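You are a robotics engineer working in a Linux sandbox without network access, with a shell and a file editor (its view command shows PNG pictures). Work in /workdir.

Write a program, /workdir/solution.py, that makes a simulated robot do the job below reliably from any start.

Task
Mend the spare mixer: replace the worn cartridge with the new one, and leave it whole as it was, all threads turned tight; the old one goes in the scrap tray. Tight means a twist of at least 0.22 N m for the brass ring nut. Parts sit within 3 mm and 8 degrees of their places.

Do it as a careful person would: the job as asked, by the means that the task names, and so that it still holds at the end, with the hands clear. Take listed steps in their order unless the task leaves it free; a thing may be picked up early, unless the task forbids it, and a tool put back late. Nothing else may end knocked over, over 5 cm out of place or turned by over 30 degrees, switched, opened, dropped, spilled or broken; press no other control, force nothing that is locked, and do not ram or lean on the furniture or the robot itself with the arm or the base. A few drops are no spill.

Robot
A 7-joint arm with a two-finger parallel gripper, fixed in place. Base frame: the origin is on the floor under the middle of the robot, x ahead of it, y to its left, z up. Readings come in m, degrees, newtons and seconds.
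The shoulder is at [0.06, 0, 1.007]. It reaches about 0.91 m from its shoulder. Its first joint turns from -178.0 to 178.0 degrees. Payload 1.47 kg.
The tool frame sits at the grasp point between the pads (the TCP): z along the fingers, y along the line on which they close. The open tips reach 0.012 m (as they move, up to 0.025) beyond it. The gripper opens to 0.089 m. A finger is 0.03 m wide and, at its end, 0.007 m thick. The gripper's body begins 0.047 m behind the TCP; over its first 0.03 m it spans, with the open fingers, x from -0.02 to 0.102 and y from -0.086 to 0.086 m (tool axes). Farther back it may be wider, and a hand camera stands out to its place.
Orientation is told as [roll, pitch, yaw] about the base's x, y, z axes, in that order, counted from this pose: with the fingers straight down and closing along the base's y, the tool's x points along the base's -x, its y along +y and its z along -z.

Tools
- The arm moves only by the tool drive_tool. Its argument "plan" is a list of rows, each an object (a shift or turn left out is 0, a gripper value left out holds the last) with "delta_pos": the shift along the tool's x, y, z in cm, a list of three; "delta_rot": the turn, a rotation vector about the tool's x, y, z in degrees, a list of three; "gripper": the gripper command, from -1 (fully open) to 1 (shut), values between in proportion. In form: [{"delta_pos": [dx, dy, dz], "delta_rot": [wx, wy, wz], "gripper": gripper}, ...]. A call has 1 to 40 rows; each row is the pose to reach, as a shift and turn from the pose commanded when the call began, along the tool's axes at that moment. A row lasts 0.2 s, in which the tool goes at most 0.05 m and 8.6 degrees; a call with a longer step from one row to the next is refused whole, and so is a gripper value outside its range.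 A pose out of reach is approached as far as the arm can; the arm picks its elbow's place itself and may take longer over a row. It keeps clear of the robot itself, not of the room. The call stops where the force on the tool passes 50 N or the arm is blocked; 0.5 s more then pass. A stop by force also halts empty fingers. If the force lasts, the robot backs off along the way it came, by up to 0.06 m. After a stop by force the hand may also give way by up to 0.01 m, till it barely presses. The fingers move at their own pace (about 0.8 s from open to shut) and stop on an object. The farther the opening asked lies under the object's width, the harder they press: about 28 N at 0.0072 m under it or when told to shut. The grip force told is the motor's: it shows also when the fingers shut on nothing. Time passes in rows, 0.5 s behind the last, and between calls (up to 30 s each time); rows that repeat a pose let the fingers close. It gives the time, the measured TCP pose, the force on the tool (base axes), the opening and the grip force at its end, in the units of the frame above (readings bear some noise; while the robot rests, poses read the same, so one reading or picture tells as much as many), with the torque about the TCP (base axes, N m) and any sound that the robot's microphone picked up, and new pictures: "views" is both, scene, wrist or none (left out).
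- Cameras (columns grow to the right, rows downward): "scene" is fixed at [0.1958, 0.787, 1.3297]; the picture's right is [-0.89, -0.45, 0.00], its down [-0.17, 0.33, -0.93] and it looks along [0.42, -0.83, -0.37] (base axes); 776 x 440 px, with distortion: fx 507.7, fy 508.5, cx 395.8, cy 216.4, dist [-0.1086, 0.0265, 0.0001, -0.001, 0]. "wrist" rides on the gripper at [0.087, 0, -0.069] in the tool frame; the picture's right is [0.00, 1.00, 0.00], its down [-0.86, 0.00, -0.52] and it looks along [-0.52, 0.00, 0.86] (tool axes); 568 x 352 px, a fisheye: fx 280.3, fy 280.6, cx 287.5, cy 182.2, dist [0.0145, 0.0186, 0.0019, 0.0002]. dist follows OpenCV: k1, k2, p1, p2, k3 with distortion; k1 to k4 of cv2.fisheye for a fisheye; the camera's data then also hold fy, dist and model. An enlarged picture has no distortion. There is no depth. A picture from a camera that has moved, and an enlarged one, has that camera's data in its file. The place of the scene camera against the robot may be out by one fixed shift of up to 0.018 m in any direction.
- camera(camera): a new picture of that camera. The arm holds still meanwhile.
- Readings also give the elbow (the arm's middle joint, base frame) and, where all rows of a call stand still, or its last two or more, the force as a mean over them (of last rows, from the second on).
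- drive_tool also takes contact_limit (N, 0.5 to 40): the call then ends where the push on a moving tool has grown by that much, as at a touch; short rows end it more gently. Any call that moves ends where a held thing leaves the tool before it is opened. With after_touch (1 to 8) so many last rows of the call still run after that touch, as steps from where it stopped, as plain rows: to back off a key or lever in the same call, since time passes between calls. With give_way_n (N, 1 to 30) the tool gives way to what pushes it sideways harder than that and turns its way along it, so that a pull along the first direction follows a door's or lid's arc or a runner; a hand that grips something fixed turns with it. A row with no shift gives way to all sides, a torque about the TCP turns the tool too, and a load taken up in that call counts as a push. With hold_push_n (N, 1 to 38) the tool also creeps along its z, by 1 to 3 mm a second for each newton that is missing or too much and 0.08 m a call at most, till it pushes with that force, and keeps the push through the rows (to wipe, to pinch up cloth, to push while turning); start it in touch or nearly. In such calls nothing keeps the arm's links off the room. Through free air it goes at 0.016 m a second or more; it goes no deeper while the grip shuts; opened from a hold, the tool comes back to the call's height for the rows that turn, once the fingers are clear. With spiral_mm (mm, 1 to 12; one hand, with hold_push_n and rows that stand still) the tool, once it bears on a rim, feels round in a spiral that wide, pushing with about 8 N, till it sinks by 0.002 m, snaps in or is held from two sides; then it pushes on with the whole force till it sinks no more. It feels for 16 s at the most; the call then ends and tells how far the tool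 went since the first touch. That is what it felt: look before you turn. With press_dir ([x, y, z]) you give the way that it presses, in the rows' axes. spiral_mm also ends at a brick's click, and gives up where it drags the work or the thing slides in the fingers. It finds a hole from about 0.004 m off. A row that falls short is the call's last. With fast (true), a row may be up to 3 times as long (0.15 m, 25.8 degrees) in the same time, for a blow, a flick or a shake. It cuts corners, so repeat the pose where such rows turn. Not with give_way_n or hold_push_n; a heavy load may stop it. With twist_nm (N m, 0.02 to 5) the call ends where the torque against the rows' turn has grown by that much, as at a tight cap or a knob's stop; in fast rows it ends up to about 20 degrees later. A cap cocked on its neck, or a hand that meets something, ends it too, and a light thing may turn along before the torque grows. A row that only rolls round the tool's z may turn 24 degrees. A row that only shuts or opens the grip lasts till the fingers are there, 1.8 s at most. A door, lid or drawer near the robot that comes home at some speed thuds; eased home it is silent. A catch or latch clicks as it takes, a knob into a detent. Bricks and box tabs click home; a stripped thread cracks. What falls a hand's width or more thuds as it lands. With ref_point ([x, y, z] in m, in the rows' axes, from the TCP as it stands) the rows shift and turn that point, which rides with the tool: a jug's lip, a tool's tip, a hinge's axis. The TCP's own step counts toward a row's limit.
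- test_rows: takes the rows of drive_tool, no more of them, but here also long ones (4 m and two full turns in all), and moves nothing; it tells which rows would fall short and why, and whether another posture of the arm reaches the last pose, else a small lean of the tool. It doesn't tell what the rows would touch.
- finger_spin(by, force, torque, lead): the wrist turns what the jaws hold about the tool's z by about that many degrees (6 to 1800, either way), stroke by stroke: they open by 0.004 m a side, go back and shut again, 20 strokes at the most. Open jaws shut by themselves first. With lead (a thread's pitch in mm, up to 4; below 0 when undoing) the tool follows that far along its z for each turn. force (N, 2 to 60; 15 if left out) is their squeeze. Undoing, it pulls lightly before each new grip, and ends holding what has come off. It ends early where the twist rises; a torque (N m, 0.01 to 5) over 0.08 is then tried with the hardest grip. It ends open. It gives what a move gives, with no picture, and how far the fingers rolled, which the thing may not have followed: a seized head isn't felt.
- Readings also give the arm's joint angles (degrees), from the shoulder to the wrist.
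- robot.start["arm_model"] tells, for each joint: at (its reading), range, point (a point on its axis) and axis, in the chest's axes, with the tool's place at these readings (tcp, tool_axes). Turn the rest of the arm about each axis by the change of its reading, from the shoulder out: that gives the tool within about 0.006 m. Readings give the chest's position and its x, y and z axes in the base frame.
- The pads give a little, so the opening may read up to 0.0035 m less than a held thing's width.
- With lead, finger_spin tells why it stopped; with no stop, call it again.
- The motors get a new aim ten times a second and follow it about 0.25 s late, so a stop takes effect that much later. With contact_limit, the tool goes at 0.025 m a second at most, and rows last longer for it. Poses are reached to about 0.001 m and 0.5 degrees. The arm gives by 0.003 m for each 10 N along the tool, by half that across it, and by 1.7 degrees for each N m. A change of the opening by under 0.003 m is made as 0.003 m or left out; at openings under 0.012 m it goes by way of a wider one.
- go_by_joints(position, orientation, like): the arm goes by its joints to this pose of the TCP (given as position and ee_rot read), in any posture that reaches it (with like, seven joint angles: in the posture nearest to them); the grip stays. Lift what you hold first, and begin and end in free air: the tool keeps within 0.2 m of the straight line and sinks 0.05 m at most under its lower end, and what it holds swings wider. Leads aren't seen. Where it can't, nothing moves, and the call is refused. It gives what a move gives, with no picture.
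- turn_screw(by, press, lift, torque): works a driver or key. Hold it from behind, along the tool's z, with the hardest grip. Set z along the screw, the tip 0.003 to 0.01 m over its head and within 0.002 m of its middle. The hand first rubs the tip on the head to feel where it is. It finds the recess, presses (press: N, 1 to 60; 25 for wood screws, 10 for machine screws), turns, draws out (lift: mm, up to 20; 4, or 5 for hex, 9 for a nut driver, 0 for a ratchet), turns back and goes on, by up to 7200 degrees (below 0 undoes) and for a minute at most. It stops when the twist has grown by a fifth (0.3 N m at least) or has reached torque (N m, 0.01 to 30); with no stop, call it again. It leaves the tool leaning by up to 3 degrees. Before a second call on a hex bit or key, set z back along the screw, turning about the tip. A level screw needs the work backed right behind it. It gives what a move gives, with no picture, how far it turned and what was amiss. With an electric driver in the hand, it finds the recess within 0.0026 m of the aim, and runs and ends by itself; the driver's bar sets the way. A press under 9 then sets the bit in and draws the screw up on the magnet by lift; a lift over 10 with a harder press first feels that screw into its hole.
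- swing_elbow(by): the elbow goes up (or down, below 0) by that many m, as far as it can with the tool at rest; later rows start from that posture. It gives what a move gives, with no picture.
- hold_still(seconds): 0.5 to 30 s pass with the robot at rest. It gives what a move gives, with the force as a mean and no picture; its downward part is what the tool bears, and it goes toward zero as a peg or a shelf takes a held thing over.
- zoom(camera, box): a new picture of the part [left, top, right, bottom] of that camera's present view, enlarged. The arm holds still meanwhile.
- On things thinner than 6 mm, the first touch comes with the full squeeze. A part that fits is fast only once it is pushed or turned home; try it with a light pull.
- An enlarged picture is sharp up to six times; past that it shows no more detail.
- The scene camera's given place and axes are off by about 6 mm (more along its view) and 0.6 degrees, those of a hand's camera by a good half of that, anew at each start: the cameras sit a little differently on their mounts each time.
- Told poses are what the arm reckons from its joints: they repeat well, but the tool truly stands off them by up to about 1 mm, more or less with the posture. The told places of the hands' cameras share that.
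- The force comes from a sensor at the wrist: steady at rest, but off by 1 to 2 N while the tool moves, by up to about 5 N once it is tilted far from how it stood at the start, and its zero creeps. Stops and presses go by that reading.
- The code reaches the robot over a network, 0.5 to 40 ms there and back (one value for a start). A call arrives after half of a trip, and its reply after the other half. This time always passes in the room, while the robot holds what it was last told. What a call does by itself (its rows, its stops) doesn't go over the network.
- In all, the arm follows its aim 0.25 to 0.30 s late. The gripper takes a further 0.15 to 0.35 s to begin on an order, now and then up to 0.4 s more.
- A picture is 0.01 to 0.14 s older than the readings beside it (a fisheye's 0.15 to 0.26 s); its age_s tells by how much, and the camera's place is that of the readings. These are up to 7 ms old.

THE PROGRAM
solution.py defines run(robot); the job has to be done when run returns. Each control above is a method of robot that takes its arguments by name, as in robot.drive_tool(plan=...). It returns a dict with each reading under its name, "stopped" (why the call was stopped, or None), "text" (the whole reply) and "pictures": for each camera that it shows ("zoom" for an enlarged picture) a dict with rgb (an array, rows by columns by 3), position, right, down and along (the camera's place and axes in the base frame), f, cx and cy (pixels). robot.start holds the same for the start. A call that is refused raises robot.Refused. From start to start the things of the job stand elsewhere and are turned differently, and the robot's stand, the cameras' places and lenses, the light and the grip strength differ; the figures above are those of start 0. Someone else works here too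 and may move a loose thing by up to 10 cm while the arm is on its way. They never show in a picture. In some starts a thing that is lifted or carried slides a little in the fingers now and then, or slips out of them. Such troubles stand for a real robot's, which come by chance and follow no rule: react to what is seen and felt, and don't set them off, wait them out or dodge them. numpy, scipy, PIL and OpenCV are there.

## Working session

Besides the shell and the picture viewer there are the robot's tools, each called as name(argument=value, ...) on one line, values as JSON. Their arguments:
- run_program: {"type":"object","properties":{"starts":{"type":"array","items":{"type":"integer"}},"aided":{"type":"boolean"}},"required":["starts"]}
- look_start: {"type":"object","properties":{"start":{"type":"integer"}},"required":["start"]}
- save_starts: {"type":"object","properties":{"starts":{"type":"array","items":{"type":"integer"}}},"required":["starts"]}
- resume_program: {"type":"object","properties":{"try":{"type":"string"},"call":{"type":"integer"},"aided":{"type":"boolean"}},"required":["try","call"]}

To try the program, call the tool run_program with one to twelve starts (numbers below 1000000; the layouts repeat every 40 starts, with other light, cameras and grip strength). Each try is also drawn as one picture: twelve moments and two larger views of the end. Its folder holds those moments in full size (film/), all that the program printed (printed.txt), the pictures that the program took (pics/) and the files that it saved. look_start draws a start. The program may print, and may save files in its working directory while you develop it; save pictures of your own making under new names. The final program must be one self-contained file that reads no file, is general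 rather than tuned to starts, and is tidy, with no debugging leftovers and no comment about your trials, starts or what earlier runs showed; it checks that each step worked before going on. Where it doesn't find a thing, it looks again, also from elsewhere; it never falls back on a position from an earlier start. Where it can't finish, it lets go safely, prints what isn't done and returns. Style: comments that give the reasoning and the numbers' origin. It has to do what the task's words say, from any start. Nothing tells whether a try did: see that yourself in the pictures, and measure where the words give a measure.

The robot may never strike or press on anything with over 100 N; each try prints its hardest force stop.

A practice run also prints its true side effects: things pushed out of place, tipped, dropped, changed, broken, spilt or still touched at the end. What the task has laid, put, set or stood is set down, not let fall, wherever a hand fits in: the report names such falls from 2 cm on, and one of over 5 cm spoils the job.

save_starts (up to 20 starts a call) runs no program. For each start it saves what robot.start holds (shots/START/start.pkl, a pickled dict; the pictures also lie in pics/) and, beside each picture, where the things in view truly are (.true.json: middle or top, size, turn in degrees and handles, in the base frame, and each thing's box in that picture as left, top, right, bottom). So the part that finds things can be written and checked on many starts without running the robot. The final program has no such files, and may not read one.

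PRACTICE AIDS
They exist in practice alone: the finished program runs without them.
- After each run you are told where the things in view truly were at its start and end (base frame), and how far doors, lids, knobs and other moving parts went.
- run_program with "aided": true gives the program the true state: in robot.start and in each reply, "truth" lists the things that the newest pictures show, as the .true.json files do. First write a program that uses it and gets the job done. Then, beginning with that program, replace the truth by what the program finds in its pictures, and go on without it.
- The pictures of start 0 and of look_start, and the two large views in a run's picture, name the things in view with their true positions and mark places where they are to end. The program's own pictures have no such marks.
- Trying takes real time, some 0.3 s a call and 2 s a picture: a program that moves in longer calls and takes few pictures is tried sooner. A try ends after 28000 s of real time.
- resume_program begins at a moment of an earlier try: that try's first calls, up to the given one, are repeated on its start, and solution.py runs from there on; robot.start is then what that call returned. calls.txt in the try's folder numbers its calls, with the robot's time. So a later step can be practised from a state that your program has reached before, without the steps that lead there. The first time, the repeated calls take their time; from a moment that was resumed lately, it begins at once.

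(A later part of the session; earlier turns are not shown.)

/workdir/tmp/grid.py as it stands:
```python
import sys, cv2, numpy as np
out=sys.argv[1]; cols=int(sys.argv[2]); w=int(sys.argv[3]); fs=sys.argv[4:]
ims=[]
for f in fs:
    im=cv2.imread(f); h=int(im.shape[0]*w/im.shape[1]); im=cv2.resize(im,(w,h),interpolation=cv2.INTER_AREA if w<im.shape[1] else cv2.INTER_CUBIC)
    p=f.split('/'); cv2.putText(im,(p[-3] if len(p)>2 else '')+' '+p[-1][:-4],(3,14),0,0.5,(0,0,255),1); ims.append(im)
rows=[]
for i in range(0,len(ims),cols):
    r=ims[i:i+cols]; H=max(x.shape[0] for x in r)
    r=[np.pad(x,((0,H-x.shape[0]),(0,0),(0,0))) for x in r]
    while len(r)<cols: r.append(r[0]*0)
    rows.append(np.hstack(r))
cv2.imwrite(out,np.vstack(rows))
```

View /workdir/runs/032_start41/film.png

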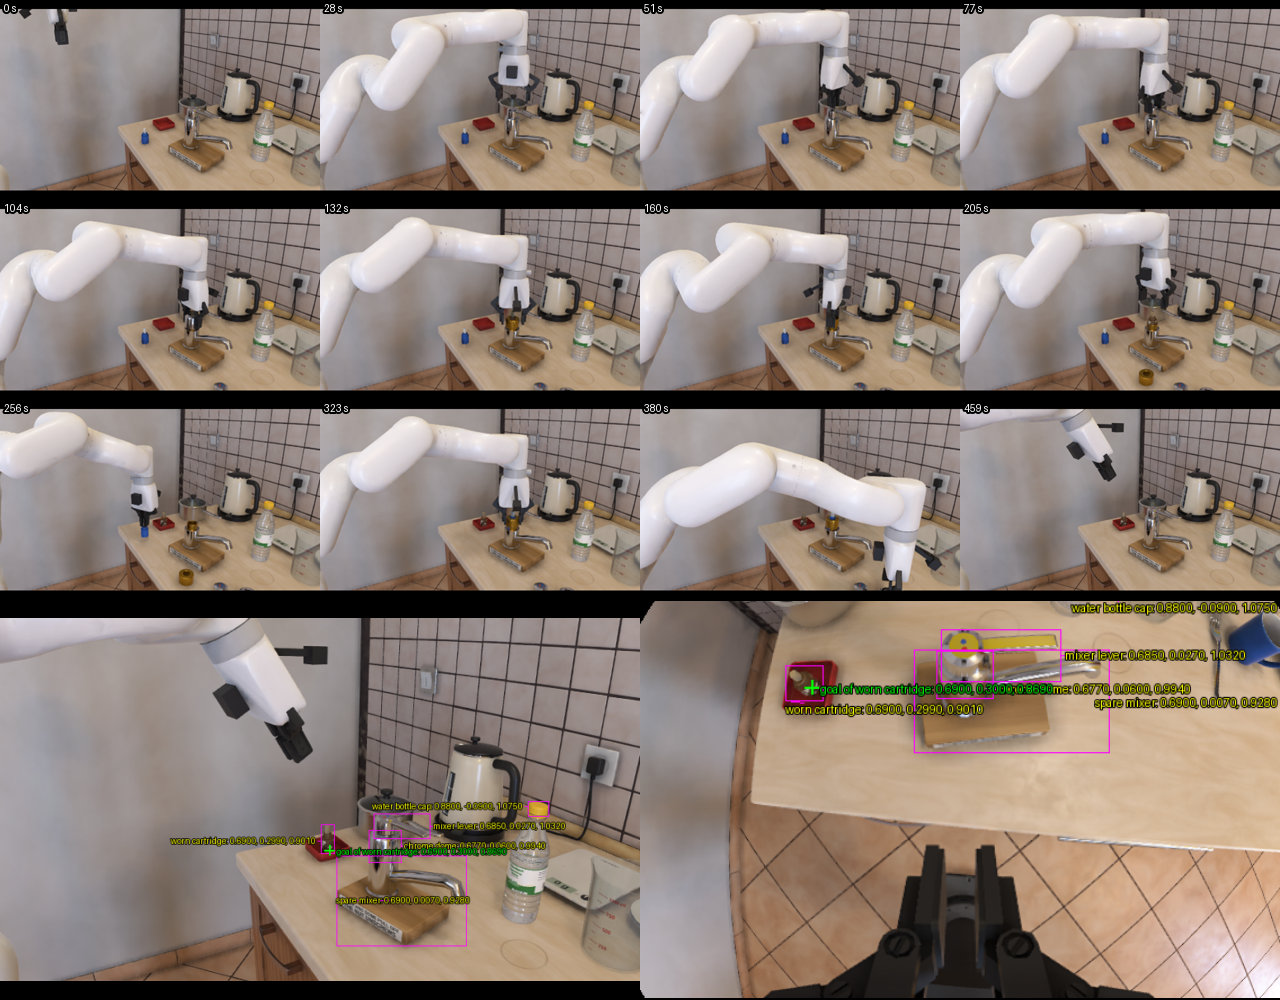

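run_program(starts=[80,82,83,84,85,86,87,88,89,90,91,92])

```text
start 80: the program ran to its end; ended at 464 s after 282 calls; force stops 0; side effects: none; picture: runs/033_start80/film.png
truly, at the start (base frame, m): spare mixer middle [0.628, 0.064, 0.928], turned -145.0 degrees; new cartridge middle [0.543, 0.258, 0.897], turned 66.0 degrees; chrome dome middle [0.672, 0.095, 0.994], turned -145.0 degrees; mixer lever middle [0.644, 0.076, 1.032], turned -145.0 degrees; mixer scrap top [0.639, 0.318, 0.869], turned -32.0 degrees; scrap tray middle [0.639, 0.318, 0.876], turned -32.0 degrees
truly, at the end (base frame, m): spare mixer middle [0.628, 0.064, 0.928], turned -145.0 degrees; new cartridge middle [0.671, 0.096, 1.002], turned -145.0 degrees; brass ring nut middle [0.672, 0.095, 0.993], turned -98.0 degrees; chrome dome middle [0.672, 0.095, 0.994], turned -145.0 degrees; mixer lever middle [0.645, 0.076, 1.032], turned -145.0 degrees; worn cartridge middle [0.638, 0.319, 0.901], turned -180.0 degrees; mixer scrap top [0.639, 0.318, 0.869], turned -32.0 degrees; water bottle cap middle [0.88, -0.09, 1.075], turned -90.0 degrees; scrap tray middle [0.639, 0.318, 0.876], turned -32.0 degrees
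truly, parts that move: kettle switch turns from 0 (shut) to 14 (open) degrees: 0 at the start, 0 to 0 on the way, 0 at the end; kettle lid turns from 0 (shut) to 82 (open) degrees: -0 at the start, -0 to -0 on the way, -0 at the end; kitchen scale tare button slides from 0 (shut) to 2 (open) mm: -0 at the start, -0 to -0 on the way, -0 at the end
done

start 82: the program ran to its end; ended at 464 s after 272 calls; force stops 0; side effects: none; picture: runs/033_start82/film.png
truly, at the start (base frame, m): spare mixer middle [0.574, -0.037, 0.928], turned -85.0 degrees; new cartridge middle [0.677, 0.15, 0.897], turned -176.0 degrees; chrome dome middle [0.569, 0.017, 0.994], turned -85.0 degrees; mixer lever middle [0.572, -0.017, 1.032], turned -85.0 degrees; mixer scrap top [0.64, 0.25, 0.869], turned -90.0 degrees
truly, at the end (base frame, m): spare mixer middle [0.574, -0.037, 0.928], turned -85.0 degrees; chrome dome middle [0.569, 0.017, 0.994], turned -86.0 degrees; mixer lever middle [0.572, -0.017, 1.032], turned -86.0 degrees; worn cartridge middle [0.641, 0.248, 0.901], turned 0.0 degrees; mixer scrap top [0.64, 0.25, 0.869], turned -90.0 degrees; water bottle cap middle [0.83, -0.14, 1.075], turned -90.0 degrees; scrap tray middle [0.64, 0.25, 0.876], turned -90.0 degrees; water bottle middle [0.83, -0.14, 0.971], turned -90.0 degrees
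truly, parts that move: kettle switch turns from 0 (shut) to 14 (open) degrees: 0 at the start, 0 to 0 on the way, 0 at the end
done

start 83: the program ran to its end; ended at 284 s after 180 calls; force stops 0; side effects: none; picture: runs/033_start83/film.png
truly, at the start (base frame, m): spare mixer middle [0.57, -0.161, 0.928], turned -122.0 degrees; new cartridge middle [0.499, 0.023, 0.897], turned 68.0 degrees; chrome dome middle [0.599, -0.115, 0.994], turned -122.0 degrees; mixer lever middle [0.581, -0.143, 1.032], turned -122.0 degrees; mixer scrap top [0.456, 0.141, 0.869], turned 168.0 degrees; scrap tray middle [0.456, 0.141, 0.876], turned 168.0 degrees
truly, at the end (base frame, m): spare mixer middle [0.57, -0.161, 0.928], turned -122.0 degrees; new cartridge middle [0.597, -0.114, 1.002], turned -122.0 degrees; brass ring nut middle [0.698, -0.007, 0.88], turned -37.0 degrees; chrome dome middle [0.575, -0.336, 0.889], turned -146.0 degrees; mixer lever middle [0.589, 0.097, 0.878], turned 120.0 degrees; worn cartridge middle [0.455, 0.141, 0.901], turned -80.0 degrees; mixer scrap top [0.456, 0.141, 0.869], turned 168.0 degrees; scrap tray middle [0.456, 0.141, 0.876], turned 168.0 degrees; water bottle cap middle [0.78, -0.24, 1.075], turned -90.0 degrees; milk pan lid middle [0.77, 0.176, 0.957], turned -90.0 degrees; milk pan middle [0.77, 0.11, 0.904], turned -90.0 degrees; water bottle middle [0.78, -0.24, 0.971], turned -90.0 degrees
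truly, parts that move: kettle switch turns from 0 (shut) to 14 (open) degrees: 0 at the start, 0 to 0 on the way, 0 at the end; kettle lid turns from 0 (shut) to 82 (open) degrees: -0 at the start, -0 to -0 on the way, -0 at the end; kitchen scale tare button slides from 0 (shut) to 2 (open) mm: -0 at the start, -0 to -0 on the way, -0 at the end
not done: it left the fingers

start 84: the program ran to its end; ended at 83 s after 56 calls; force stops 0; side effects: none; picture: runs/033_start84/film.png
truly, at the start (base frame, m): spare mixer middle [0.65, -0.16, 0.928], turned -82.0 degrees; new cartridge middle [0.558, 0.136, 0.897], turned -158.0 degrees; chrome dome middle [0.642, -0.106, 0.994], turned -82.0 degrees; mixer lever middle [0.647, -0.14, 1.032], turned -82.0 degrees; mixer scrap top [0.64, 0.15, 0.869], turned -90.0 degrees
truly, at the end (base frame, m): spare mixer middle [0.65, -0.16, 0.928], turned -82.0 degrees; new cartridge middle [0.558, 0.136, 0.897], turned -158.0 degrees; chrome dome middle [0.642, -0.106, 0.994], turned -82.0 degrees; mixer lever middle [0.645, -0.137, 1.011], turned -84.0 degrees; mixer scrap top [0.64, 0.15, 0.869], turned -90.0 degrees; water bottle cap middle [0.83, -0.24, 1.075], turned -90.0 degrees; water bottle middle [0.83, -0.24, 0.971], turned -90.0 degrees; scrap tray middle [0.64, 0.15, 0.876], turned -90.0 degrees; milk pan lid middle [0.82, 0.177, 0.957], turned -90.0 degrees; kettle switch middle [0.928, 0.033, 0.903], turned to 0.0 degrees (shut 0.0, open 14.0); milk pan middle [0.82, 0.11, 0.904], turned -90.0 degrees; measuring jug middle [0.88, -0.41, 0.937], turned -90.0 degrees; kettle lid middle [1.026, 0.085, 1.08], turned to -0.0 degrees (shut 0.0, open 82.0); kitchen scale tare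 button middle [0.964, -0.285, 0.884], slid to -0.0 (shut 0.0, open 0.002)
truly, parts that move: kettle switch turns from 0 (shut) to 14 (open) degrees: 0 at the start, 0 to 0 on the way, 0 at the end; kettle lid turns from 0 (shut) to 82 (open) degrees: -0 at the start, -0 to -0 on the way, -0 at the end; kitchen scale tare button slides from 0 (shut) to 2 (open) mm: -0 at the start, -0 to -0 on the way, -0 at the end
not done: it left the fingers

start 85: the program ran to its end; ended at 468 s after 281 calls; force stops 0; side effects: none; picture: runs/033_start85/film.png
truly, at the start (base frame, m): spare mixer middle [0.599, -0.043, 0.928], turned -77.0 degrees; new cartridge middle [0.454, 0.172, 0.897], turned 88.0 degrees; chrome dome middle [0.587, 0.01, 0.994], turned -77.0 degrees; mixer lever middle [0.595, -0.023, 1.032], turned -77.0 degrees; mixer scrap top [0.617, 0.163, 0.869], turned 29.0 degrees; water bottle cap middle [0.78, -0.14, 1.075], turned -90.0 degrees; scrap tray middle [0.617, 0.163, 0.876], turned 29.0 degrees; water bottle middle [0.78, -0.14, 0.971], turned -90.0 degrees
truly, at the end (base frame, m): spare mixer middle [0.599, -0.043, 0.928], turned -77.0 degrees; chrome dome middle [0.587, 0.01, 0.994], turned -83.0 degrees; mixer lever middle [0.595, -0.023, 1.032], turned -77.0 degrees; worn cartridge middle [0.617, 0.164, 0.901], turned 160.0 degrees; mixer scrap top [0.617, 0.163, 0.869], turned 29.0 degrees; water bottle cap middle [0.78, -0.14, 1.075], turned -90.0 degrees; scrap tray middle [0.617, 0.163, 0.876], turned 29.0 degrees; water bottle middle [0.78, -0.14, 0.971], turned -90.0 degrees
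truly, parts that move: kettle switch turns from 0 (shut) to 14 (open) degrees: 0 at the start, 0 to 0 on the way, 0 at the end; kettle lid turns from 0 (shut) to 82 (open) degrees: -0 at the start, -0 to -0 on the way, -0 at the end; kitchen scale tare button slides from 0 (shut) to 2 (open) mm: -0 at the start, -0 to -0 on the way, -0 at the end; store cupboard door turns from 0 (shut) to 100 (open) degrees: 0 at the start, 0 to 0 on the way, 0 at the end
done

start 86: the program ran to its end; ended at 449 s after 259 calls; force stops 0; side effects: none; picture: runs/033_start86/film.png
truly, at the start (base frame, m): spare mixer middle [0.533, -0.094, 0.928], turned -110.0 degrees; new cartridge middle [0.425, 0.118, 0.897], turned 162.0 degrees; chrome dome middle [0.551, -0.043, 0.994], turned -110.0 degrees; mixer lever middle [0.54, -0.074, 1.032], turned -110.0 degrees; mixer scrap top [0.48, 0.245, 0.869], turned 38.0 degrees; scrap tray middle [0.48, 0.245, 0.876], turned 38.0 degrees
truly, at the end (base frame, m): spare mixer middle [0.533, -0.094, 0.928], turned -110.0 degrees; new cartridge middle [0.55, -0.042, 1.002], turned -108.0 degrees; chrome dome middle [0.551, -0.043, 0.994], turned -110.0 degrees; mixer lever middle [0.591, 0.155, 0.878], turned 92.0 degrees; worn cartridge middle [0.477, 0.243, 0.901], turned -60.0 degrees; mixer scrap top [0.48, 0.245, 0.869], turned 38.0 degrees; scrap tray middle [0.48, 0.245, 0.876], turned 38.0 degrees; water bottle cap middle [0.73, -0.14, 1.075], turned -90.0 degrees; milk pan lid middle [0.72, 0.276, 0.957], turned -90.0 degrees; milk pan middle [0.72, 0.21, 0.904], turned -90.0 degrees; water bottle middle [0.73, -0.14, 0.971], turned -90.0 degrees
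truly, parts that move: kettle switch turns from 0 (shut) to 14 (open) degrees: 0 at the start, 0 to 0 on the way, 0 at the end; kitchen scale tare button slides from 0 (shut) to 2 (open) mm: -0 at the start, -0 to -0 on the way, -0 at the end; kettle lid turns from 0 (shut) to 82 (open) degrees: -0 at the start, -0 to -0 on the way, -0 at the end; dishwasher power button slides from 0 (shut) to 2 (open) mm: -0 at the start, -0 to -0 on the way, -0 at the end; dishwasher program dial turns from 0 (shut) to 240 (open) degrees: 0 at the start, 0 to 0 on the way, 0 at the end
not done: it left the fingers

start 87: the program ran to its end; ended at 445 s after 273 calls; force stops 0; side effects: bottle tipped; bottle was pushed out of place; bottle/cap was dropped, not set down; picture: runs/033_start87/film.png
truly, at the start (base frame, m): spare mixer middle [0.528, -0.051, 0.928], turned -62.0 degrees; new cartridge middle [0.473, 0.286, 0.897], turned -123.0 degrees; chrome dome middle [0.503, -0.003, 0.994], turned -62.0 degrees; mixer lever middle [0.518, -0.032, 1.032], turned -62.0 degrees; mixer scrap top [0.521, 0.179, 0.869], turned 31.0 degrees
truly, at the end (base frame, m): spare mixer middle [0.528, -0.05, 0.928], turned -62.0 degrees; brass ring nut middle [0.503, -0.003, 0.993], turned -31.0 degrees; chrome dome middle [0.503, -0.003, 0.994], turned -62.0 degrees; mixer lever middle [0.518, -0.032, 1.032], turned -62.0 degrees; worn cartridge middle [0.519, 0.178, 0.901], turned -60.0 degrees; mixer scrap top [0.521, 0.179, 0.869], turned 31.0 degrees; scrap tray middle [0.521, 0.179, 0.876], turned 31.0 degrees; water bottle middle [0.693, -0.246, 0.897], turned -33.0 degrees
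truly, parts that move: kettle switch turns from 0 (shut) to 14 (open) degrees: 0 at the start, 0 to 0 on the way, 0 at the end
done

start 88: the program ran to its end; ended at 485 s after 285 calls; force stops 0; side effects: none; picture: runs/033_start88/film.png
truly, at the start (base frame, m): spare mixer middle [0.613, -0.053, 0.928], turned -77.0 degrees; new cartridge middle [0.509, 0.136, 0.897], turned -88.0 degrees; chrome dome middle [0.601, 0.0, 0.994], turned -77.0 degrees; mixer lever middle [0.608, -0.033, 1.032], turned -77.0 degrees; mixer scrap top [0.606, 0.257, 0.869], turned 104.0 degrees
truly, at the end (base frame, m): spare mixer middle [0.613, -0.053, 0.928], turned -77.0 degrees; chrome dome middle [0.601, 0.0, 0.994], turned 142.0 degrees; mixer lever middle [0.608, -0.033, 1.032], turned -78.0 degrees; worn cartridge middle [0.606, 0.256, 0.901], turned 0.0 degrees; mixer scrap top [0.606, 0.257, 0.869], turned 104.0 degrees; water bottle cap middle [0.83, -0.14, 1.075], turned -90.0 degrees; scrap tray middle [0.606, 0.257, 0.876], turned 104.0 degrees; water bottle middle [0.83, -0.14, 0.971], turned -90.0 degrees
truly, parts that move: kettle switch turns from 0 (shut) to 14 (open) degrees: 0 at the start, 0 to 0 on the way, 0 at the end; kitchen scale tare button slides from 0 (shut) to 2 (open) mm: -0 at the start, -0 to -0 on the way, -0 at the end; kettle lid turns from 0 (shut) to 82 (open) degrees: -0 at the start, -0 to -0 on the way, -0 at the end
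done

start 89: the program ran to its end; ended at 478 s after 280 calls; force stops 0; side effects: none; picture: runs/033_start89/film.png
truly, at the start (base frame, m): spare mixer middle [0.593, -0.105, 0.928], turned -116.0 degrees; new cartridge middle [0.497, 0.214, 0.897], turned -61.0 degrees; chrome dome middle [0.616, -0.057, 0.994], turned -116.0 degrees; mixer lever middle [0.602, -0.087, 1.032], turned -116.0 degrees; mixer scrap top [0.637, 0.125, 0.869], turned 71.0 degrees
truly, at the end (base frame, m): spare mixer middle [0.593, -0.105, 0.928], turned -116.0 degrees; new cartridge middle [0.615, -0.056, 1.002], turned -116.0 degrees; brass ring nut middle [0.616, -0.056, 0.993], turned -97.0 degrees; chrome dome middle [0.616, -0.056, 0.994], turned -96.0 degrees; mixer lever middle [0.602, -0.087, 1.032], turned -116.0 degrees; worn cartridge middle [0.637, 0.126, 0.901], turned -140.0 degrees; mixer scrap top [0.637, 0.125, 0.869], turned 71.0 degrees; water bottle cap middle [0.83, -0.19, 1.075], turned -90.0 degrees; scrap tray middle [0.637, 0.125, 0.876], turned 71.0 degrees; water bottle middle [0.83, -0.19, 0.971], turned -90.0 degrees
truly, parts that move: kettle switch turns from 0 (shut) to 14 (open) degrees: 0 at the start, 0 to 0 on the way, 0 at the end; kitchen scale tare button slides from 0 (shut) to 2 (open) mm: -0 at the start, -0 to -0 on the way, -0 at the end; kettle lid turns from 0 (shut) to 82 (open) degrees: -0 at the start, -0 to -0 on the way, -0 at the end
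done

start 90: the program ran to its end; ended at 501 s after 278 calls; force stops 0; side effects: none; picture: runs/033_start90/film.png
truly, at the start (base frame, m): spare mixer middle [0.512, -0.129, 0.928], turned -81.0 degrees; new cartridge middle [0.483, 0.071, 0.897], turned -94.0 degrees; chrome dome middle [0.503, -0.076, 0.994], turned -81.0 degrees; mixer lever middle [0.509, -0.109, 1.032], turned -81.0 degrees; mixer scrap top [0.45, 0.185, 0.869], turned -50.0 degrees; scrap tray middle [0.45, 0.185, 0.876], turned -50.0 degrees
truly, at the end (base frame, m): spare mixer middle [0.514, -0.128, 0.928], turned -80.0 degrees; new cartridge middle [0.503, -0.075, 1.002], turned -76.0 degrees; brass ring nut middle [0.504, -0.074, 0.993], turned -45.0 degrees; chrome dome middle [0.504, -0.074, 0.994], turned 60.0 degrees; mixer lever middle [0.509, -0.107, 1.032], turned -82.0 degrees; worn cartridge middle [0.447, 0.184, 0.901], turned -60.0 degrees; mixer scrap top [0.45, 0.185, 0.869], turned -50.0 degrees; water bottle cap middle [0.73, -0.24, 1.075], turned -90.0 degrees; water bottle middle [0.73, -0.24, 0.971], turned -90.0 degrees; scrap tray middle [0.45, 0.185, 0.876], turned -50.0 degrees; milk pan lid middle [0.72, 0.176, 0.957], turned -90.0 degrees; milk pan middle [0.72, 0.11, 0.904], turned -90.0 degrees
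truly, parts that move: kettle lid turns from 0 (shut) to 82 (open) degrees: -0 at the start, -0 to -0 on the way, -0 at the end; kettle switch turns from 0 (shut) to 14 (open) degrees: 0 at the start, 0 to 0 on the way, 0 at the end; kitchen scale tare button slides from 0 (shut) to 2 (open) mm: -0 at the start, -0 to -0 on the way, -0 at the end
done

start 91: the program ran to its end; ended at 381 s after 225 calls; force stops 0; side effects: none; picture: runs/033_start91/film.png
truly, at the start (base frame, m): spare mixer middle [0.555, -0.079, 0.928], turned -135.0 degrees; new cartridge middle [0.468, 0.187, 0.897], turned -91.0 degrees; chrome dome middle [0.593, -0.041, 0.994], turned -135.0 degrees; mixer lever middle [0.57, -0.064, 1.032], turned -135.0 degrees; mixer scrap top [0.59, 0.15, 0.869], turned -90.0 degrees; scrap tray middle [0.59, 0.15, 0.876], turned -90.0 degrees
truly, at the end (base frame, m): spare mixer middle [0.555, -0.079, 0.928], turned -135.0 degrees; new cartridge middle [0.593, -0.04, 1.002], turned -135.0 degrees; brass ring nut middle [0.593, -0.041, 0.993], turned 103.0 degrees; chrome dome middle [0.561, -0.349, 0.889], turned 151.0 degrees; mixer lever middle [0.572, -0.245, 0.878], turned -180.0 degrees; worn cartridge middle [0.591, 0.151, 0.901], turned 60.0 degrees; mixer scrap top [0.59, 0.15, 0.869], turned -90.0 degrees; water bottle cap middle [0.78, -0.24, 1.075], turned -90.0 degrees; water bottle middle [0.78, -0.24, 0.971], turned -90.0 degrees
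truly, parts that move: kettle switch turns from 0 (shut) to 14 (open) degrees: 0 at the start, 0 to 0 on the way, 0 at the end; kettle lid turns from 0 (shut) to 82 (open) degrees: -0 at the start, -0 to -0 on the way, -0 at the end; kitchen scale tare button slides from 0 (shut) to 2 (open) mm: -0 at the start, -0 to -0 on the way, -0 at the end; dishwasher program dial turns from 0 (shut) to 240 (open) degrees: 0 at the start, 0 to 0 on the way, 0 at the end; store cupboard door turns from 0 (shut) to 100 (open) degrees: 0 at the start, 0 to 0 on the way, 0 at the end
not done: the arm did not get through (out of reach)

start 92: the program ran to its end; ended at 179 s after 110 calls; force stops 0; side effects: none; picture: runs/033_start92/film.png
truly, at the start (base frame, m): spare mixer middle [0.656, 0.006, 0.928], turned -121.0 degrees; new cartridge middle [0.546, 0.188, 0.897], turned -13.0 degrees; chrome dome middle [0.684, 0.052, 0.994], turned -121.0 degrees; mixer lever middle [0.666, 0.023, 1.032], turned -121.0 degrees; mixer scrap top [0.715, 0.213, 0.869], turned 75.0 degrees
truly, at the end (base frame, m): spare mixer middle [0.656, 0.006, 0.928], turned -121.0 degrees; new cartridge middle [0.546, 0.188, 0.897], turned -13.0 degrees; brass ring nut middle [0.608, 0.286, 0.88], turned -93.0 degrees; chrome dome middle [0.636, -0.29, 0.889], turned -180.0 degrees; mixer lever middle [0.637, -0.169, 0.878], turned 150.0 degrees; worn cartridge middle [0.682, 0.053, 1.002], turned -121.0 degrees; mixer scrap top [0.715, 0.213, 0.869], turned 75.0 degrees; scrap tray middle [0.715, 0.213, 0.876], turned 75.0 degrees
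truly, parts that move: kettle switch turns from 0 (shut) to 14 (open) degrees: 0 at the start, 0 to 0 on the way, 0 at the end; kitchen scale tare button slides from 0 (shut) to 2 (open) mm: -0 at the start, -0 to -0 on the way, -0 at the end; kettle lid turns from 0 (shut) to 82 (open) degrees: -0 at the start, -0 to -0 on the way, -0 at the end; dishwasher program dial turns from 0 (shut) to 240 (open) degrees: 0 at the start, 0 to 0 on the way, 0 at the end
not done: it left the fingers
```

```bash
cd /workdir && for s in 83 84 86 91 92; do echo "== $s"; grep -v "seems\|settle" runs/033_start$s/log.txt | tail -5 | cut -c1-190; done; echo; for s in 80 82 85 86 87 88 89 90; do echo == $s; grep "held\|lowered\|spiral\|off by [^-0]\|off by -[^0]" runs/033_start$s/log.txt | cut -c1-75; done; python tmp/grid.py tmp/g.jpg 4 480 $(for s in 83 84 86 92 87 91 90 88; do ls runs/033_start$s/pics/*wrist.png | tail -1; done)
```

```text
== 83
see held new cartridge [0.4 0.2 2.2] [-0.  -0.1 -0. ] 0.7 0.75
   lowered to 107.8 t 257.8 [599.1, -114.4, 1045.3] F [0.1, 0.2, 0.7] M [-0.03, -0.03, 0.01] o 0.0089 28.2 stopped in row 10: the force on the tool 
see ring nut [695.3, -3.5, 865.7] yaw -90.0 tilt 0.0 0.87 0.81
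   grip ring nut t 276.0 [695.5, -3.7, 893.8] F [0.2, 0.3, 0.1] M [-0.03, -0.02, 0.01] o 0.0456 27.8  
   TROUBLE it left the fingers t 277.4 [695.7, -3.8, 923.8] F [0.1, 0.2, 0.0] M [-0.02, -0.01, 0.01] o 0.0173 2.0 stopped in row 3: the held thing left th 
== 84
see mixer [642.2, -105.9, 865.0] yaw -81.5 tilt 0.0 0.61
   grip lever t 73.1 [642.3, -105.9, 1045.8] F [-0.1, 0.0, 0.3] M [0.0, -0.01, -0.01] o 0.0416 27.4  
   pull t 74.6 [642.4, -106.0, 1051.9] F [-0.3, -0.2, -1.0] M [0.05, -0.04, 0.0] o 0.0416 27.8  pop
   pull t 76.2 [642.6, -105.9, 1057.3] F [-0.3, -0.1, -1.0] M [0.03, -0.04, 0.0] o 0.0416 27.7  
   TROUBLE it left the fingers t 77.3 [642.4, -106.0, 1085.3] F [-0.3, -0.1, 0.1] M [0.02, -0.04, -0.01] o 0.0307 0.1 stopped in row 3: the held thing left th 
== 86
   press 1.1 t 422.8 [550.5, -41.9, 1042.3] F [-9.8, 0.8, 26.5] M [0.16, 0.64, 0.0] o 0.0235 5.9  snap
pressed 0.2
see lever [590.6, 129.5, 866.0] yaw 90.8 tilt 0.0 0.71 0.7
   grip lever t 440.2 [590.5, 129.8, 892.9] F [0.5, -0.8, -0.1] M [0.09, 0.13, 0.01] o 0.0416 28.0  
   TROUBLE it left the fingers t 441.5 [590.5, 130.3, 922.7] F [0.8, -0.9, -0.2] M [0.13, 0.15, -0.01] o 0.0 13.9 stopped in row 3: the held thing left th 
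== 91
   twist t 363.2 [593.8, -41.0, 1007.3] F [-0.1, -0.5, 0.6] M [0.19, 0.13, 0.22] o 0.0452 25.9  
   twist t 364.3 [593.9, -41.0, 1007.2] F [0.7, -1.4, 0.4] M [0.4, 0.29, 0.15] o 0.0452 26.8  
   twist t 365.4 [593.9, -41.0, 1007.1] F [1.4, -0.3, 0.5] M [-0.27, 0.0, 0.26] o 0.0452 26.7  
   twist t 366.5 [593.9, -41.0, 1007.1] F [0.7, -0.3, 0.2] M [0.0, 0.02, 0.6] o 0.0452 26.5  
   TROUBLE the arm did not get through (out of reach) t 372.4 [562.2, -323.6, 1085.7] F [-0.2, -0.1, 0.4] M [0.02, -0.01, 0.0] o 0.0884 0.0  
== 92
   stroke 250 t 153.8 [683.5, 52.0, 1011.6] F [0.8, 0.0, 0.0] M [-0.04, 0.05, 0.04] o 0.0456 27.6  
   stroke 250 t 163.1 [683.6, 52.2, 1012.2] F [0.0, 0.1, -0.1] M [0.0, 0.02, 0.01] o 0.0461 27.5  
   pull t 166.0 [683.3, 51.8, 1025.8] F [0.2, -0.1, -0.5] M [0.0, 0.03, 0.0] o 0.0461 27.6  
   pull t 167.5 [683.4, 51.7, 1032.5] F [0.1, -0.1, -0.6] M [0.0, 0.02, 0.0] o 0.0461 27.9  
   TROUBLE it left the fingers t 172.9 [605.4, 295.3, 1080.2] F [0.3, -0.1, -0.4] M [0.02, 0.05, 0.02] o 0.0285 1.4 stopped in row 18: the held thing left t thud

== 80
see held new cartridge [-0.1  0.   0. ] [ 0.   0.1 -0. ] 0.68 0.7
   lowered to 104.9 t 257.6 [671.9, 94.6, 1040.5] F [0.3, -0.2, 0.5] M [0.0
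see held ring nut [-0.1 -0.1  0. ] [-0.  -0.1 -0. ] 0.77 0.76
   lowered to 117.4 t 296.0 [671.8, 95.1, 1011.5] F [0.5, -0.1, 0.8] M [0.0
see held dome [-0.3  0.1 -0. ] [-0.  -0.1 -0. ] 0.65 0.66
   lowered to 106.3 t 401.6 [672.7, 95.1, 998.9] F [0.4, 0.2, 0.6] M [-0.02
see held lever [-0.3 -0.1  0.2] [-0.  0.  0.] 0.65 0.59
   lowered to 154.8 t 446.8 [671.7, 95.0, 1047.6] F [0.6, 0.3, 0.4] M [0.06
== 82
see held new cartridge [ 0.3  0.2 -0.4] [-0.  -0.1  0. ] 0.71 0.75
   lowered to 105.1 t 269.9 [569.4, 17.5, 1041.0] F [0.0, 0.2, 0.7] M [-0.0
see held ring nut [-0.2  0.1 -0.3] [-0.  -0.2 -0. ] 0.84 0.85
   lowered to 117.7 t 307.7 [569.2, 17.4, 1012.0] F [-0.1, 0.4, 0.3] M [-0.
see held dome [ 0.2 -0.  -0.3] [ 0.  -0.1 -0. ] 0.66 0.7
   lowered to 106.3 t 406.2 [569.6, 17.5, 999.0] F [-0.2, 0.3, 0.4] M [-0.0
see held lever [ 0.4  0.  -0.1] [ 0.  -0.4 -0. ] 0.63 0.61
   lowered to 155.3 t 447.7 [568.8, 17.3, 1048.1] F [-0.1, 0.2, 0.2] M [-0.
== 85
see held new cartridge [ 0.2 -0.   2.3] [0. 0. 0.] 0.69 0.73
   lowered to 105.5 t 261.0 [587.3, 11.2, 1042.8] F [-0.3, 0.0, 0.4] M [0.0
see held ring nut [-0.3 -0.1 -0.1] [ 0. -0.  0.] 0.85 0.85
   lowered to 117.6 t 296.5 [587.0, 11.2, 1011.5] F [0.2, 0.1, -0.4] M [-0.
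see held dome [-0.3 -0.1 -0. ] [ 0.  -0.1 -0. ] 0.69 0.69
   lowered to 106.4 t 393.9 [587.9, 11.4, 999.3] F [-0.6, -0.4, -0.1] M [0.
see held lever [ 0.  -0.   0.1] [ 0.  -0.3  0. ] 0.59 0.59
   lowered to 155.4 t 446.3 [586.9, 11.1, 1047.8] F [-0.4, -0.2, 0.2] M [0.
== 86
see held new cartridge [-1.7  0.   6. ] [ 0. -7. -0.] 0.71 0.45
   lowered to 109.6 t 266.5 [549.1, -50.1, 1051.4] F [0.3, -1.2, -0.3] M [0
   spiral to 104.2 t 275.4 [552.1, -48.0, 1046.0] F [-0.1, -0.6, -0.1] M [0
see held ring nut [-0.1  0.1  0.1] [ 0. -0.  0.] 0.86 0.84
   lowered to 117.7 t 308.8 [551.5, -42.6, 1012.1] F [0.5, -0.2, -0.3] M [0
see held dome [-0.4 -0.   0.1] [-0.  -0.1 -0. ] 0.65 0.68
   lowered to 106.2 t 408.8 [551.3, -42.1, 999.3] F [0.6, -0.6, 0.5] M [0.1
   TROUBLE it left the fingers t 441.5 [590.5, 130.3, 922.7] F [0.8, -0.9, 
== 87
see held new cartridge [0.1 0.1 0.3] [-0.  0.  0.] 0.66 0.76
   lowered to 123.1 t 246.6 [502.6, -2.8, 1057.8] F [-0.6, -0.1, -0.4] M [0
   spiral to 105.4 t 253.1 [500.0, -2.4, 1040.1] F [0.7, 0.6, 0.5] M [0.01,
see held ring nut [-0.6 -0.1  0.3] [ 0.  -0.2  0. ] 0.83 0.8
   lowered to 117.6 t 281.2 [502.9, -3.1, 1011.0] F [0.1, 0.1, 0.4] M [-0.0
see held dome [-0.3 -0.2  0.2] [ 0.  -0.3 -0. ] 0.66 0.67
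   lowered to 106.4 t 380.3 [502.2, -3.5, 998.2] F [-0.5, 0.5, 0.8] M [-0.0
see held lever [-0.2 -0.1  0.3] [-0.  -0.4  0. ] 0.52 0.47
   lowered to 155.2 t 425.7 [502.4, -3.9, 1047.6] F [0.0, 0.3, 0.4] M [-0.0
== 88
see held new cartridge [ 0.4  0.  -0.6] [ 0. -0.  0.] 0.71 0.8
   lowered to 105.6 t 278.5 [600.1, -0.1, 1041.2] F [0.1, -0.2, 0.3] M [0.0
see held ring nut [-0.   0.1 -0.3] [-0.  -0.1 -0. ] 0.85 0.85
   lowered to 117.5 t 314.1 [600.7, -0.6, 1011.7] F [-0.2, -0.1, -0.1] M [-
see held dome [-0.5  0.1 -0.2] [ 0.  -0.1  0. ] 0.61 0.7
   lowered to 106.5 t 420.5 [600.8, -0.4, 1000.0] F [0.6, 0.2, 0.7] M [-0.0
see held lever [ 0.   0.1 -0.2] [-0.  -0.2  0. ] 0.58 0.59
   lowered to 155.6 t 466.0 [600.9, 0.2, 1048.5] F [0.4, 0.1, 0.3] M [0.03,
== 89
see held new cartridge [ 0.1 -0.2 -0.3] [ 0.  -0.1  0. ] 0.71 0.77
   lowered to 105.4 t 258.8 [616.6, -57.0, 1040.7] F [-0.2, -0.1, 0.5] M [0
see held ring nut [-0.2 -0.1 -0.2] [ 0. -0.  0.] 0.84 0.84
   lowered to 124.0 t 290.4 [617.3, -57.0, 1017.6] F [-1.7, 0.3, 0.2] M [0.
   spiral to 117.5 t 295.4 [616.6, -56.9, 1011.1] F [1.2, -0.2, 0.1] M [-0.
see held dome [-0.4 -0.1 -0. ] [-0.  -0.2  0. ] 0.64 0.69
   lowered to 106.4 t 401.3 [617.8, -56.5, 999.4] F [0.0, 0.2, 0.8] M [-0.0
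see held lever [-0.5 -0.  -0.2] [ 0.  -0.3  0. ] 0.67 0.67
   lowered to 155.3 t 454.9 [616.6, -56.7, 1047.9] F [0.3, 0.2, 0.4] M [-0.
== 90
see held new cartridge [-0.1 -0.1 -0.3] [ 0.  -0.1  0. ] 0.71 0.8
   lowered to 122.7 t 249.1 [504.3, -75.8, 1057.5] F [-0.5, 0.2, -0.5] M [-
   spiral to 105.1 t 267.6 [504.0, -75.4, 1039.9] F [-1.9, 0.5, 5.2] M [-0.
see held ring nut [-0.   0.1 -0.1] [-0.  -0.3  0. ] 0.85 0.85
   lowered to 123.5 t 301.1 [503.9, -76.3, 1016.4] F [-0.1, 0.3, -1.0] M [-
   spiral to 117.7 t 318.6 [503.9, -74.6, 1010.6] F [4.6, -0.6, 6.0] M [0.0
see held dome [-0.7  0.  -0.2] [ 0.  -0.3 -0. ] 0.64 0.68
   lowered to 108.1 t 422.4 [504.6, -74.6, 999.6] F [-0.4, 0.3, -0.5] M [-0
see held lever [ 0.1  0.1 -0.2] [ 0.  -0.5  0. ] 0.58 0.59
   lowered to 168.2 t 465.6 [504.9, -75.0, 1060.0] F [-0.7, 1.3, -0.3] M [-
   spiral to 155.7 t 483.9 [506.9, -73.9, 1047.5] F [-10.3, -2.2, 7.8] M [-
```

View /workdir/tmp/g.jpg

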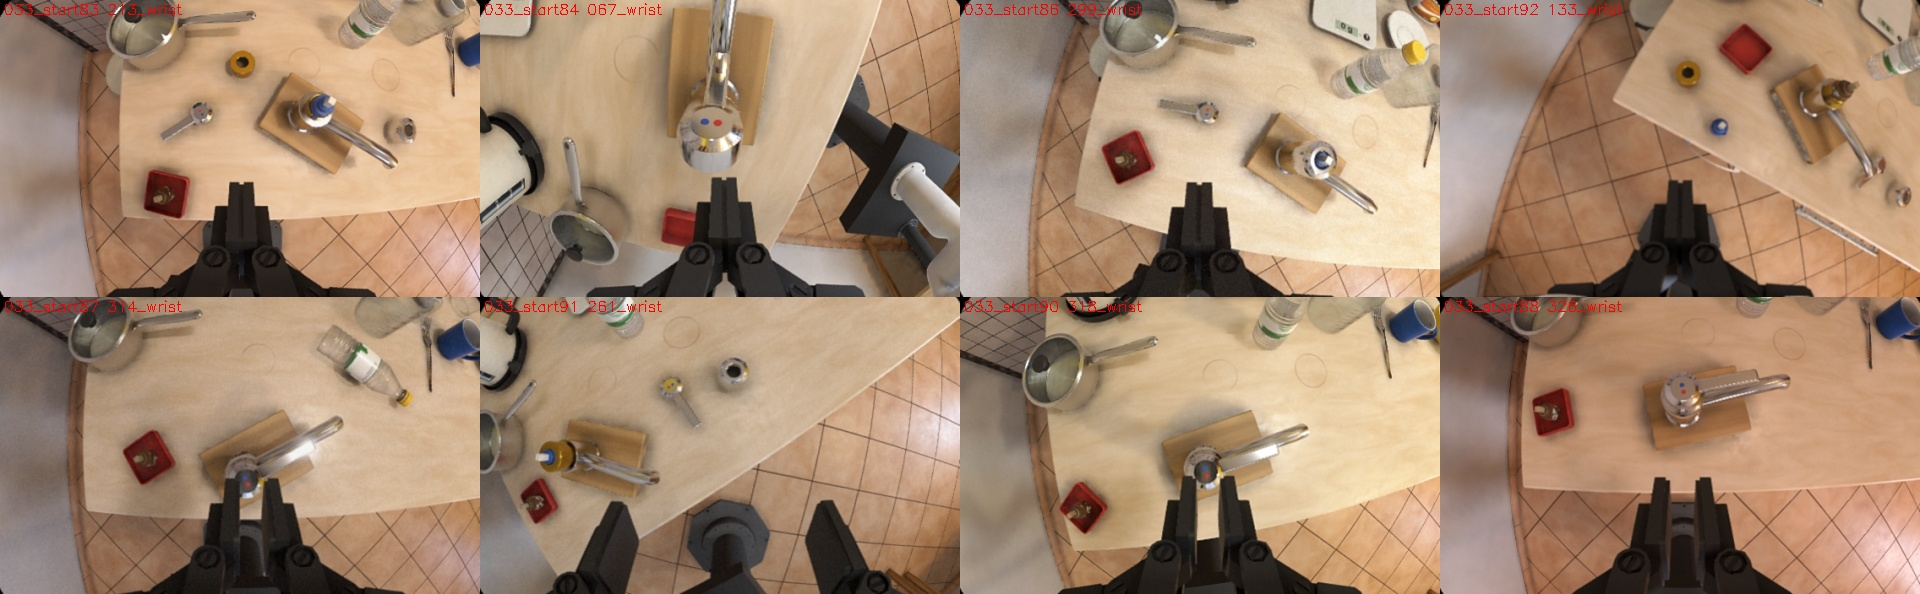

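```bash
cd /workdir && cut -c1-130 runs/033_start90/log.txt | grep -v "seems\|twist\|stroke\|pull" ; echo; cut -c1-130 runs/033_start87/log.txt | grep "set down\|grip"; python tmp/grid.py tmp/g.jpg 3 640 runs/033_start87/map*.jpg runs/033_start83/map*.jpg runs/033_start92/map*.jpg runs/033_start90/map*.jpg runs/033_start86/map*.jpg runs/033_start91/map*.jpg
```

```text
spot mixer 0.5 [504.7, -73.4, 865.0] yaw -80.0 tilt 0.0
calibrated [503.6, -76.1, 863.5] yaw -81.0 tilt 0.0 0.63 [-1.3, -0.5, -0.3] yaw -0.0 tilt 0.2
  settle [-0.  -0.1 -0.6] [-0.   0.2 -0.2]
touched 1.9 [503.6, -76.1, 865.4] yaw -81.0 tilt 0.0 0.63 [ 0.56 -1.28 -1.87] [ 0.13 -0.19  0.03]
survey [485.0, 64.0, 865.4] yaw 0.0 tilt 0.0 [452.0, 181.0, 865.4] yaw 40.0 tilt 0.0
see mixer [503.6, -76.1, 865.4] yaw -81.0 tilt 0.0 0.63
  settle [ 0.1  0.  -0.4] [-0.3 -0.1  0.1]
   grip lever t 65.3 [503.4, -76.0, 1046.6] F [0.3, 0.3, -0.4] M [-0.05, 0.05, 0.0] o 0.0415 27.8  
   set down lever, off by -0.2 t 75.8 [501.0, -335.6, 892.4] F [0.4, 0.3, 0.3] M [-0.03, 0.06, 0.0] o 0.0415 27.6 stopped in row 7
see mixer [503.5, -76.3, 865.4] yaw -81.1 tilt 0.0 0.65
  settle [ 0.  -0.3  0.1] [-0.2  0.1 -0. ]
   grip dome t 98.4 [503.9, -76.3, 997.5] F [0.2, 0.2, -0.1] M [-0.06, 0.03, 0.0] o 0.054 27.7  
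   set down dome, off by -0.2 t 108.7 [591.0, 84.0, 892.3] F [-0.2, -0.1, 0.3] M [-0.01, 0.05, 0.01] o 0.054 27.3 stopped in row 7
see mixer [503.4, -75.9, 865.4] yaw -80.9 tilt 0.0 0.73
  settle [-0.2 -0.  -0.1] [-0.1 -0.1  0.4]
   grip ring nut t 129.1 [503.7, -75.9, 1006.5] F [1.7, -0.4, -0.2] M [-0.3, -0.17, -0.05] o 0.0461 28.2  
   set down ring nut, off by 0.3 t 183.2 [635.1, -65.6, 893.8] F [0.4, 0.4, 0.3] M [-0.06, 0.06, 0.0] o 0.0451 27.4 stopped in row
see mixer [503.8, -76.1, 865.4] yaw -81.0 tilt 0.0 0.69
  settle [ 0.4  0.1 -0.3] [0. 0. 0.]
   grip worn cartridge t 202.4 [503.4, -76.2, 1040.5] F [0.4, 0.2, -0.2] M [-0.07, 0.06, 0.0] o 0.0089 28.0  
see tray [449.0, 184.7, 865.4] yaw 42.1 tilt 0.0 0.69 0.48
   set down worn cartridge, off by -0.3 t 214.6 [448.7, 184.8, 939.2] F [0.4, 0.4, 0.1] M [-0.03, 0.05, 0.0] o 0.0089 27.8 stopped
see new cartridge [484.4, 70.0, 865.4] yaw -3.8 tilt 0.0 0.67 0.63
  rib [0.07, 0.01, 0.0, -0.14] [484.4, 70.0, 865.4] yaw 175.9 tilt 0.0
see new cartridge [484.3, 70.0, 865.4] yaw -3.8 tilt 0.0 0.63 0.58
  rib [0.68, 0.07, -0.03, -0.09] [484.3, 70.0, 865.4] yaw -94.9 tilt 0.0
   grip new cartridge t 238.9 [484.5, 69.9, 935.1] F [-0.1, 0.3, 0.0] M [-0.06, 0.02, 0.01] o 0.0091 27.9  
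see mixer [503.6, -76.0, 865.4] yaw -80.9 tilt 0.0 0.72
see held new cartridge [-0.1 -0.1 -0.3] [ 0.  -0.1  0. ] 0.71 0.8
  settle [-0.3 -0.1  0.3] [ 0.  -0.   0.4]
   lowered to 122.7 t 249.1 [504.3, -75.8, 1057.5] F [-0.5, 0.2, -0.5] M [-0.05, 0.05, 0.01] o 0.0091 28.0 stopped in row 4: the f
   spiral to 105.1 t 267.6 [504.0, -75.4, 1039.9] F [-1.9, 0.5, 5.2] M [-0.01, 0.11, 0.0] o 0.0091 27.7  
see ring nut [635.3, -65.8, 865.4] yaw -90.0 tilt 0.0 0.86 0.82
   grip ring nut t 285.1 [635.6, -66.0, 893.0] F [0.0, 0.1, -0.1] M [-0.03, -0.01, 0.02] o 0.0456 27.8  
see mixer [503.5, -76.1, 865.4] yaw -81.0 tilt 0.0 0.7
see held ring nut [-0.   0.1 -0.1] [-0.  -0.3  0. ] 0.85 0.85
  settle [-0.1  0.2  0. ] [ 0.1 -0.2 -0.3]
   lowered to 123.5 t 301.1 [503.9, -76.3, 1016.4] F [-0.1, 0.3, -1.0] M [-0.04, 0.06, 0.01] o 0.0456 28.0 stopped in row 19: the 
   spiral to 117.7 t 318.6 [503.9, -74.6, 1010.6] F [4.6, -0.6, 6.0] M [0.01, 0.05, 0.04] o 0.0456 27.4  
  settle [ 0.2 -0.  -0.2] [-0.   0.1  0.2]
see dome [590.4, 83.5, 865.4] yaw -60.0 tilt 0.0 0.81 0.75
   grip dome t 401.9 [590.8, 84.0, 891.7] F [0.2, 0.7, 0.1] M [-0.1, 0.01, 0.01] o 0.054 27.3  
see mixer [504.3, -74.6, 865.4] yaw -80.0 tilt 0.0 0.68
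see held dome [-0.7  0.  -0.2] [ 0.  -0.3 -0. ] 0.64 0.68
  settle [-0.1  0.1  0.4] [-0.1 -0.3 -0. ]
   lowered to 108.1 t 422.4 [504.6, -74.6, 999.6] F [-0.4, 0.3, -0.5] M [-0.08, 0.05, 0.0] o 0.054 27.8 stopped in row 24: the for
  settle [-0.2 -0.1  0. ] [-0.1  0.1 -0.2]
   press 1.1 t 435.2 [504.3, -74.8, 1041.7] F [-9.7, 2.3, 25.5] M [-0.1, 0.61, -0.02] o 0.0228 6.3  snap
pressed 0.1
see lever [500.7, -335.6, 865.4] yaw -89.1 tilt 0.0 0.69 0.7
   grip lever t 450.5 [501.0, -335.7, 892.0] F [0.5, 0.5, -0.3] M [-0.11, 0.08, 0.0] o 0.0415 27.7  
see mixer [504.2, -74.6, 865.4] yaw -80.0 tilt 0.0 0.56
see held lever [ 0.1  0.1 -0.2] [ 0.  -0.5  0. ] 0.58 0.59
  settle [-0.1  0.2 -0.5] [-0.2  0.2  0.1]
   lowered to 168.2 t 465.6 [504.9, -75.0, 1060.0] F [-0.7, 1.3, -0.3] M [-0.1, 0.03, 0.0] o 0.0415 27.4 stopped in row 4: the for
   spiral to 155.7 t 483.9 [506.9, -73.9, 1047.5] F [-10.3, -2.2, 7.8] M [-0.11, 0.3, 0.01] o 0.0415 27.4  
  settle [-0.1  0.1 -0.5] [ 0.2 -0.1 -0.1]
   press 1.2 t 494.6 [504.2, -74.5, 1069.3] F [-8.3, 1.9, 25.5] M [-0.04, 0.41, 0.0] o 0.0127 2.6  snap
pressed -0.1

   grip lever t 76.7 [502.5, -3.3, 1046.2] F [-0.3, 0.5, 0.0] M [-0.07, -0.04, -0.01] o 0.0416 27.4  
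   set down lever, off by -0.6 t 86.8 [650.4, 55.5, 891.6] F [-0.8, 0.1, 0.4] M [-0.01, -0.04, 0.0] o 0.0416 28.0 stopped in row 7
   grip dome t 103.3 [502.5, -3.1, 997.9] F [-0.8, 0.1, 2.6] M [-0.03, -0.05, 0.0] o 0.0541 27.1  
   set down dome, off by -0.2 t 115.3 [546.0, -245.0, 892.7] F [-0.2, 0.0, 0.1] M [-0.02, -0.06, 0.0] o 0.0541 27.4 stopped in row
   grip ring nut t 134.8 [502.3, -3.3, 1005.7] F [2.1, -0.2, -0.1] M [-0.03, -0.07, -0.08] o 0.0455 27.4  
   set down ring nut, off by 0.3 t 190.3 [665.0, -140.8, 893.0] F [0.0, 0.4, 0.5] M [-0.05, -0.01, -0.01] o 0.0455 27.6 stopped in
   grip worn cartridge t 205.5 [502.6, -2.7, 1040.2] F [-0.5, 0.5, -0.2] M [-0.05, -0.06, 0.01] o 0.0089 28.1  
   set down worn cartridge, off by -0.1 t 217.9 [520.9, 178.5, 939.1] F [-0.2, 0.1, 0.5] M [-0.04, 0.0, 0.01] o 0.0089 28.0 stoppe
   grip new cartridge t 233.8 [474.4, 285.2, 934.4] F [-0.1, 0.4, -0.2] M [-0.05, -0.04, 0.0] o 0.0089 27.9  
   grip ring nut t 266.7 [665.2, -140.6, 893.1] F [-0.4, -0.1, 0.3] M [0.0, -0.07, 0.01] o 0.0459 27.6  
   grip dome t 358.5 [545.9, -244.3, 891.6] F [-0.3, 0.0, 0.0] M [-0.02, -0.07, 0.0] o 0.0541 27.9  
   grip lever t 411.2 [650.8, 55.1, 892.1] F [0.0, 0.5, -0.1] M [-0.07, -0.02, 0.0] o 0.0416 27.9  
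```

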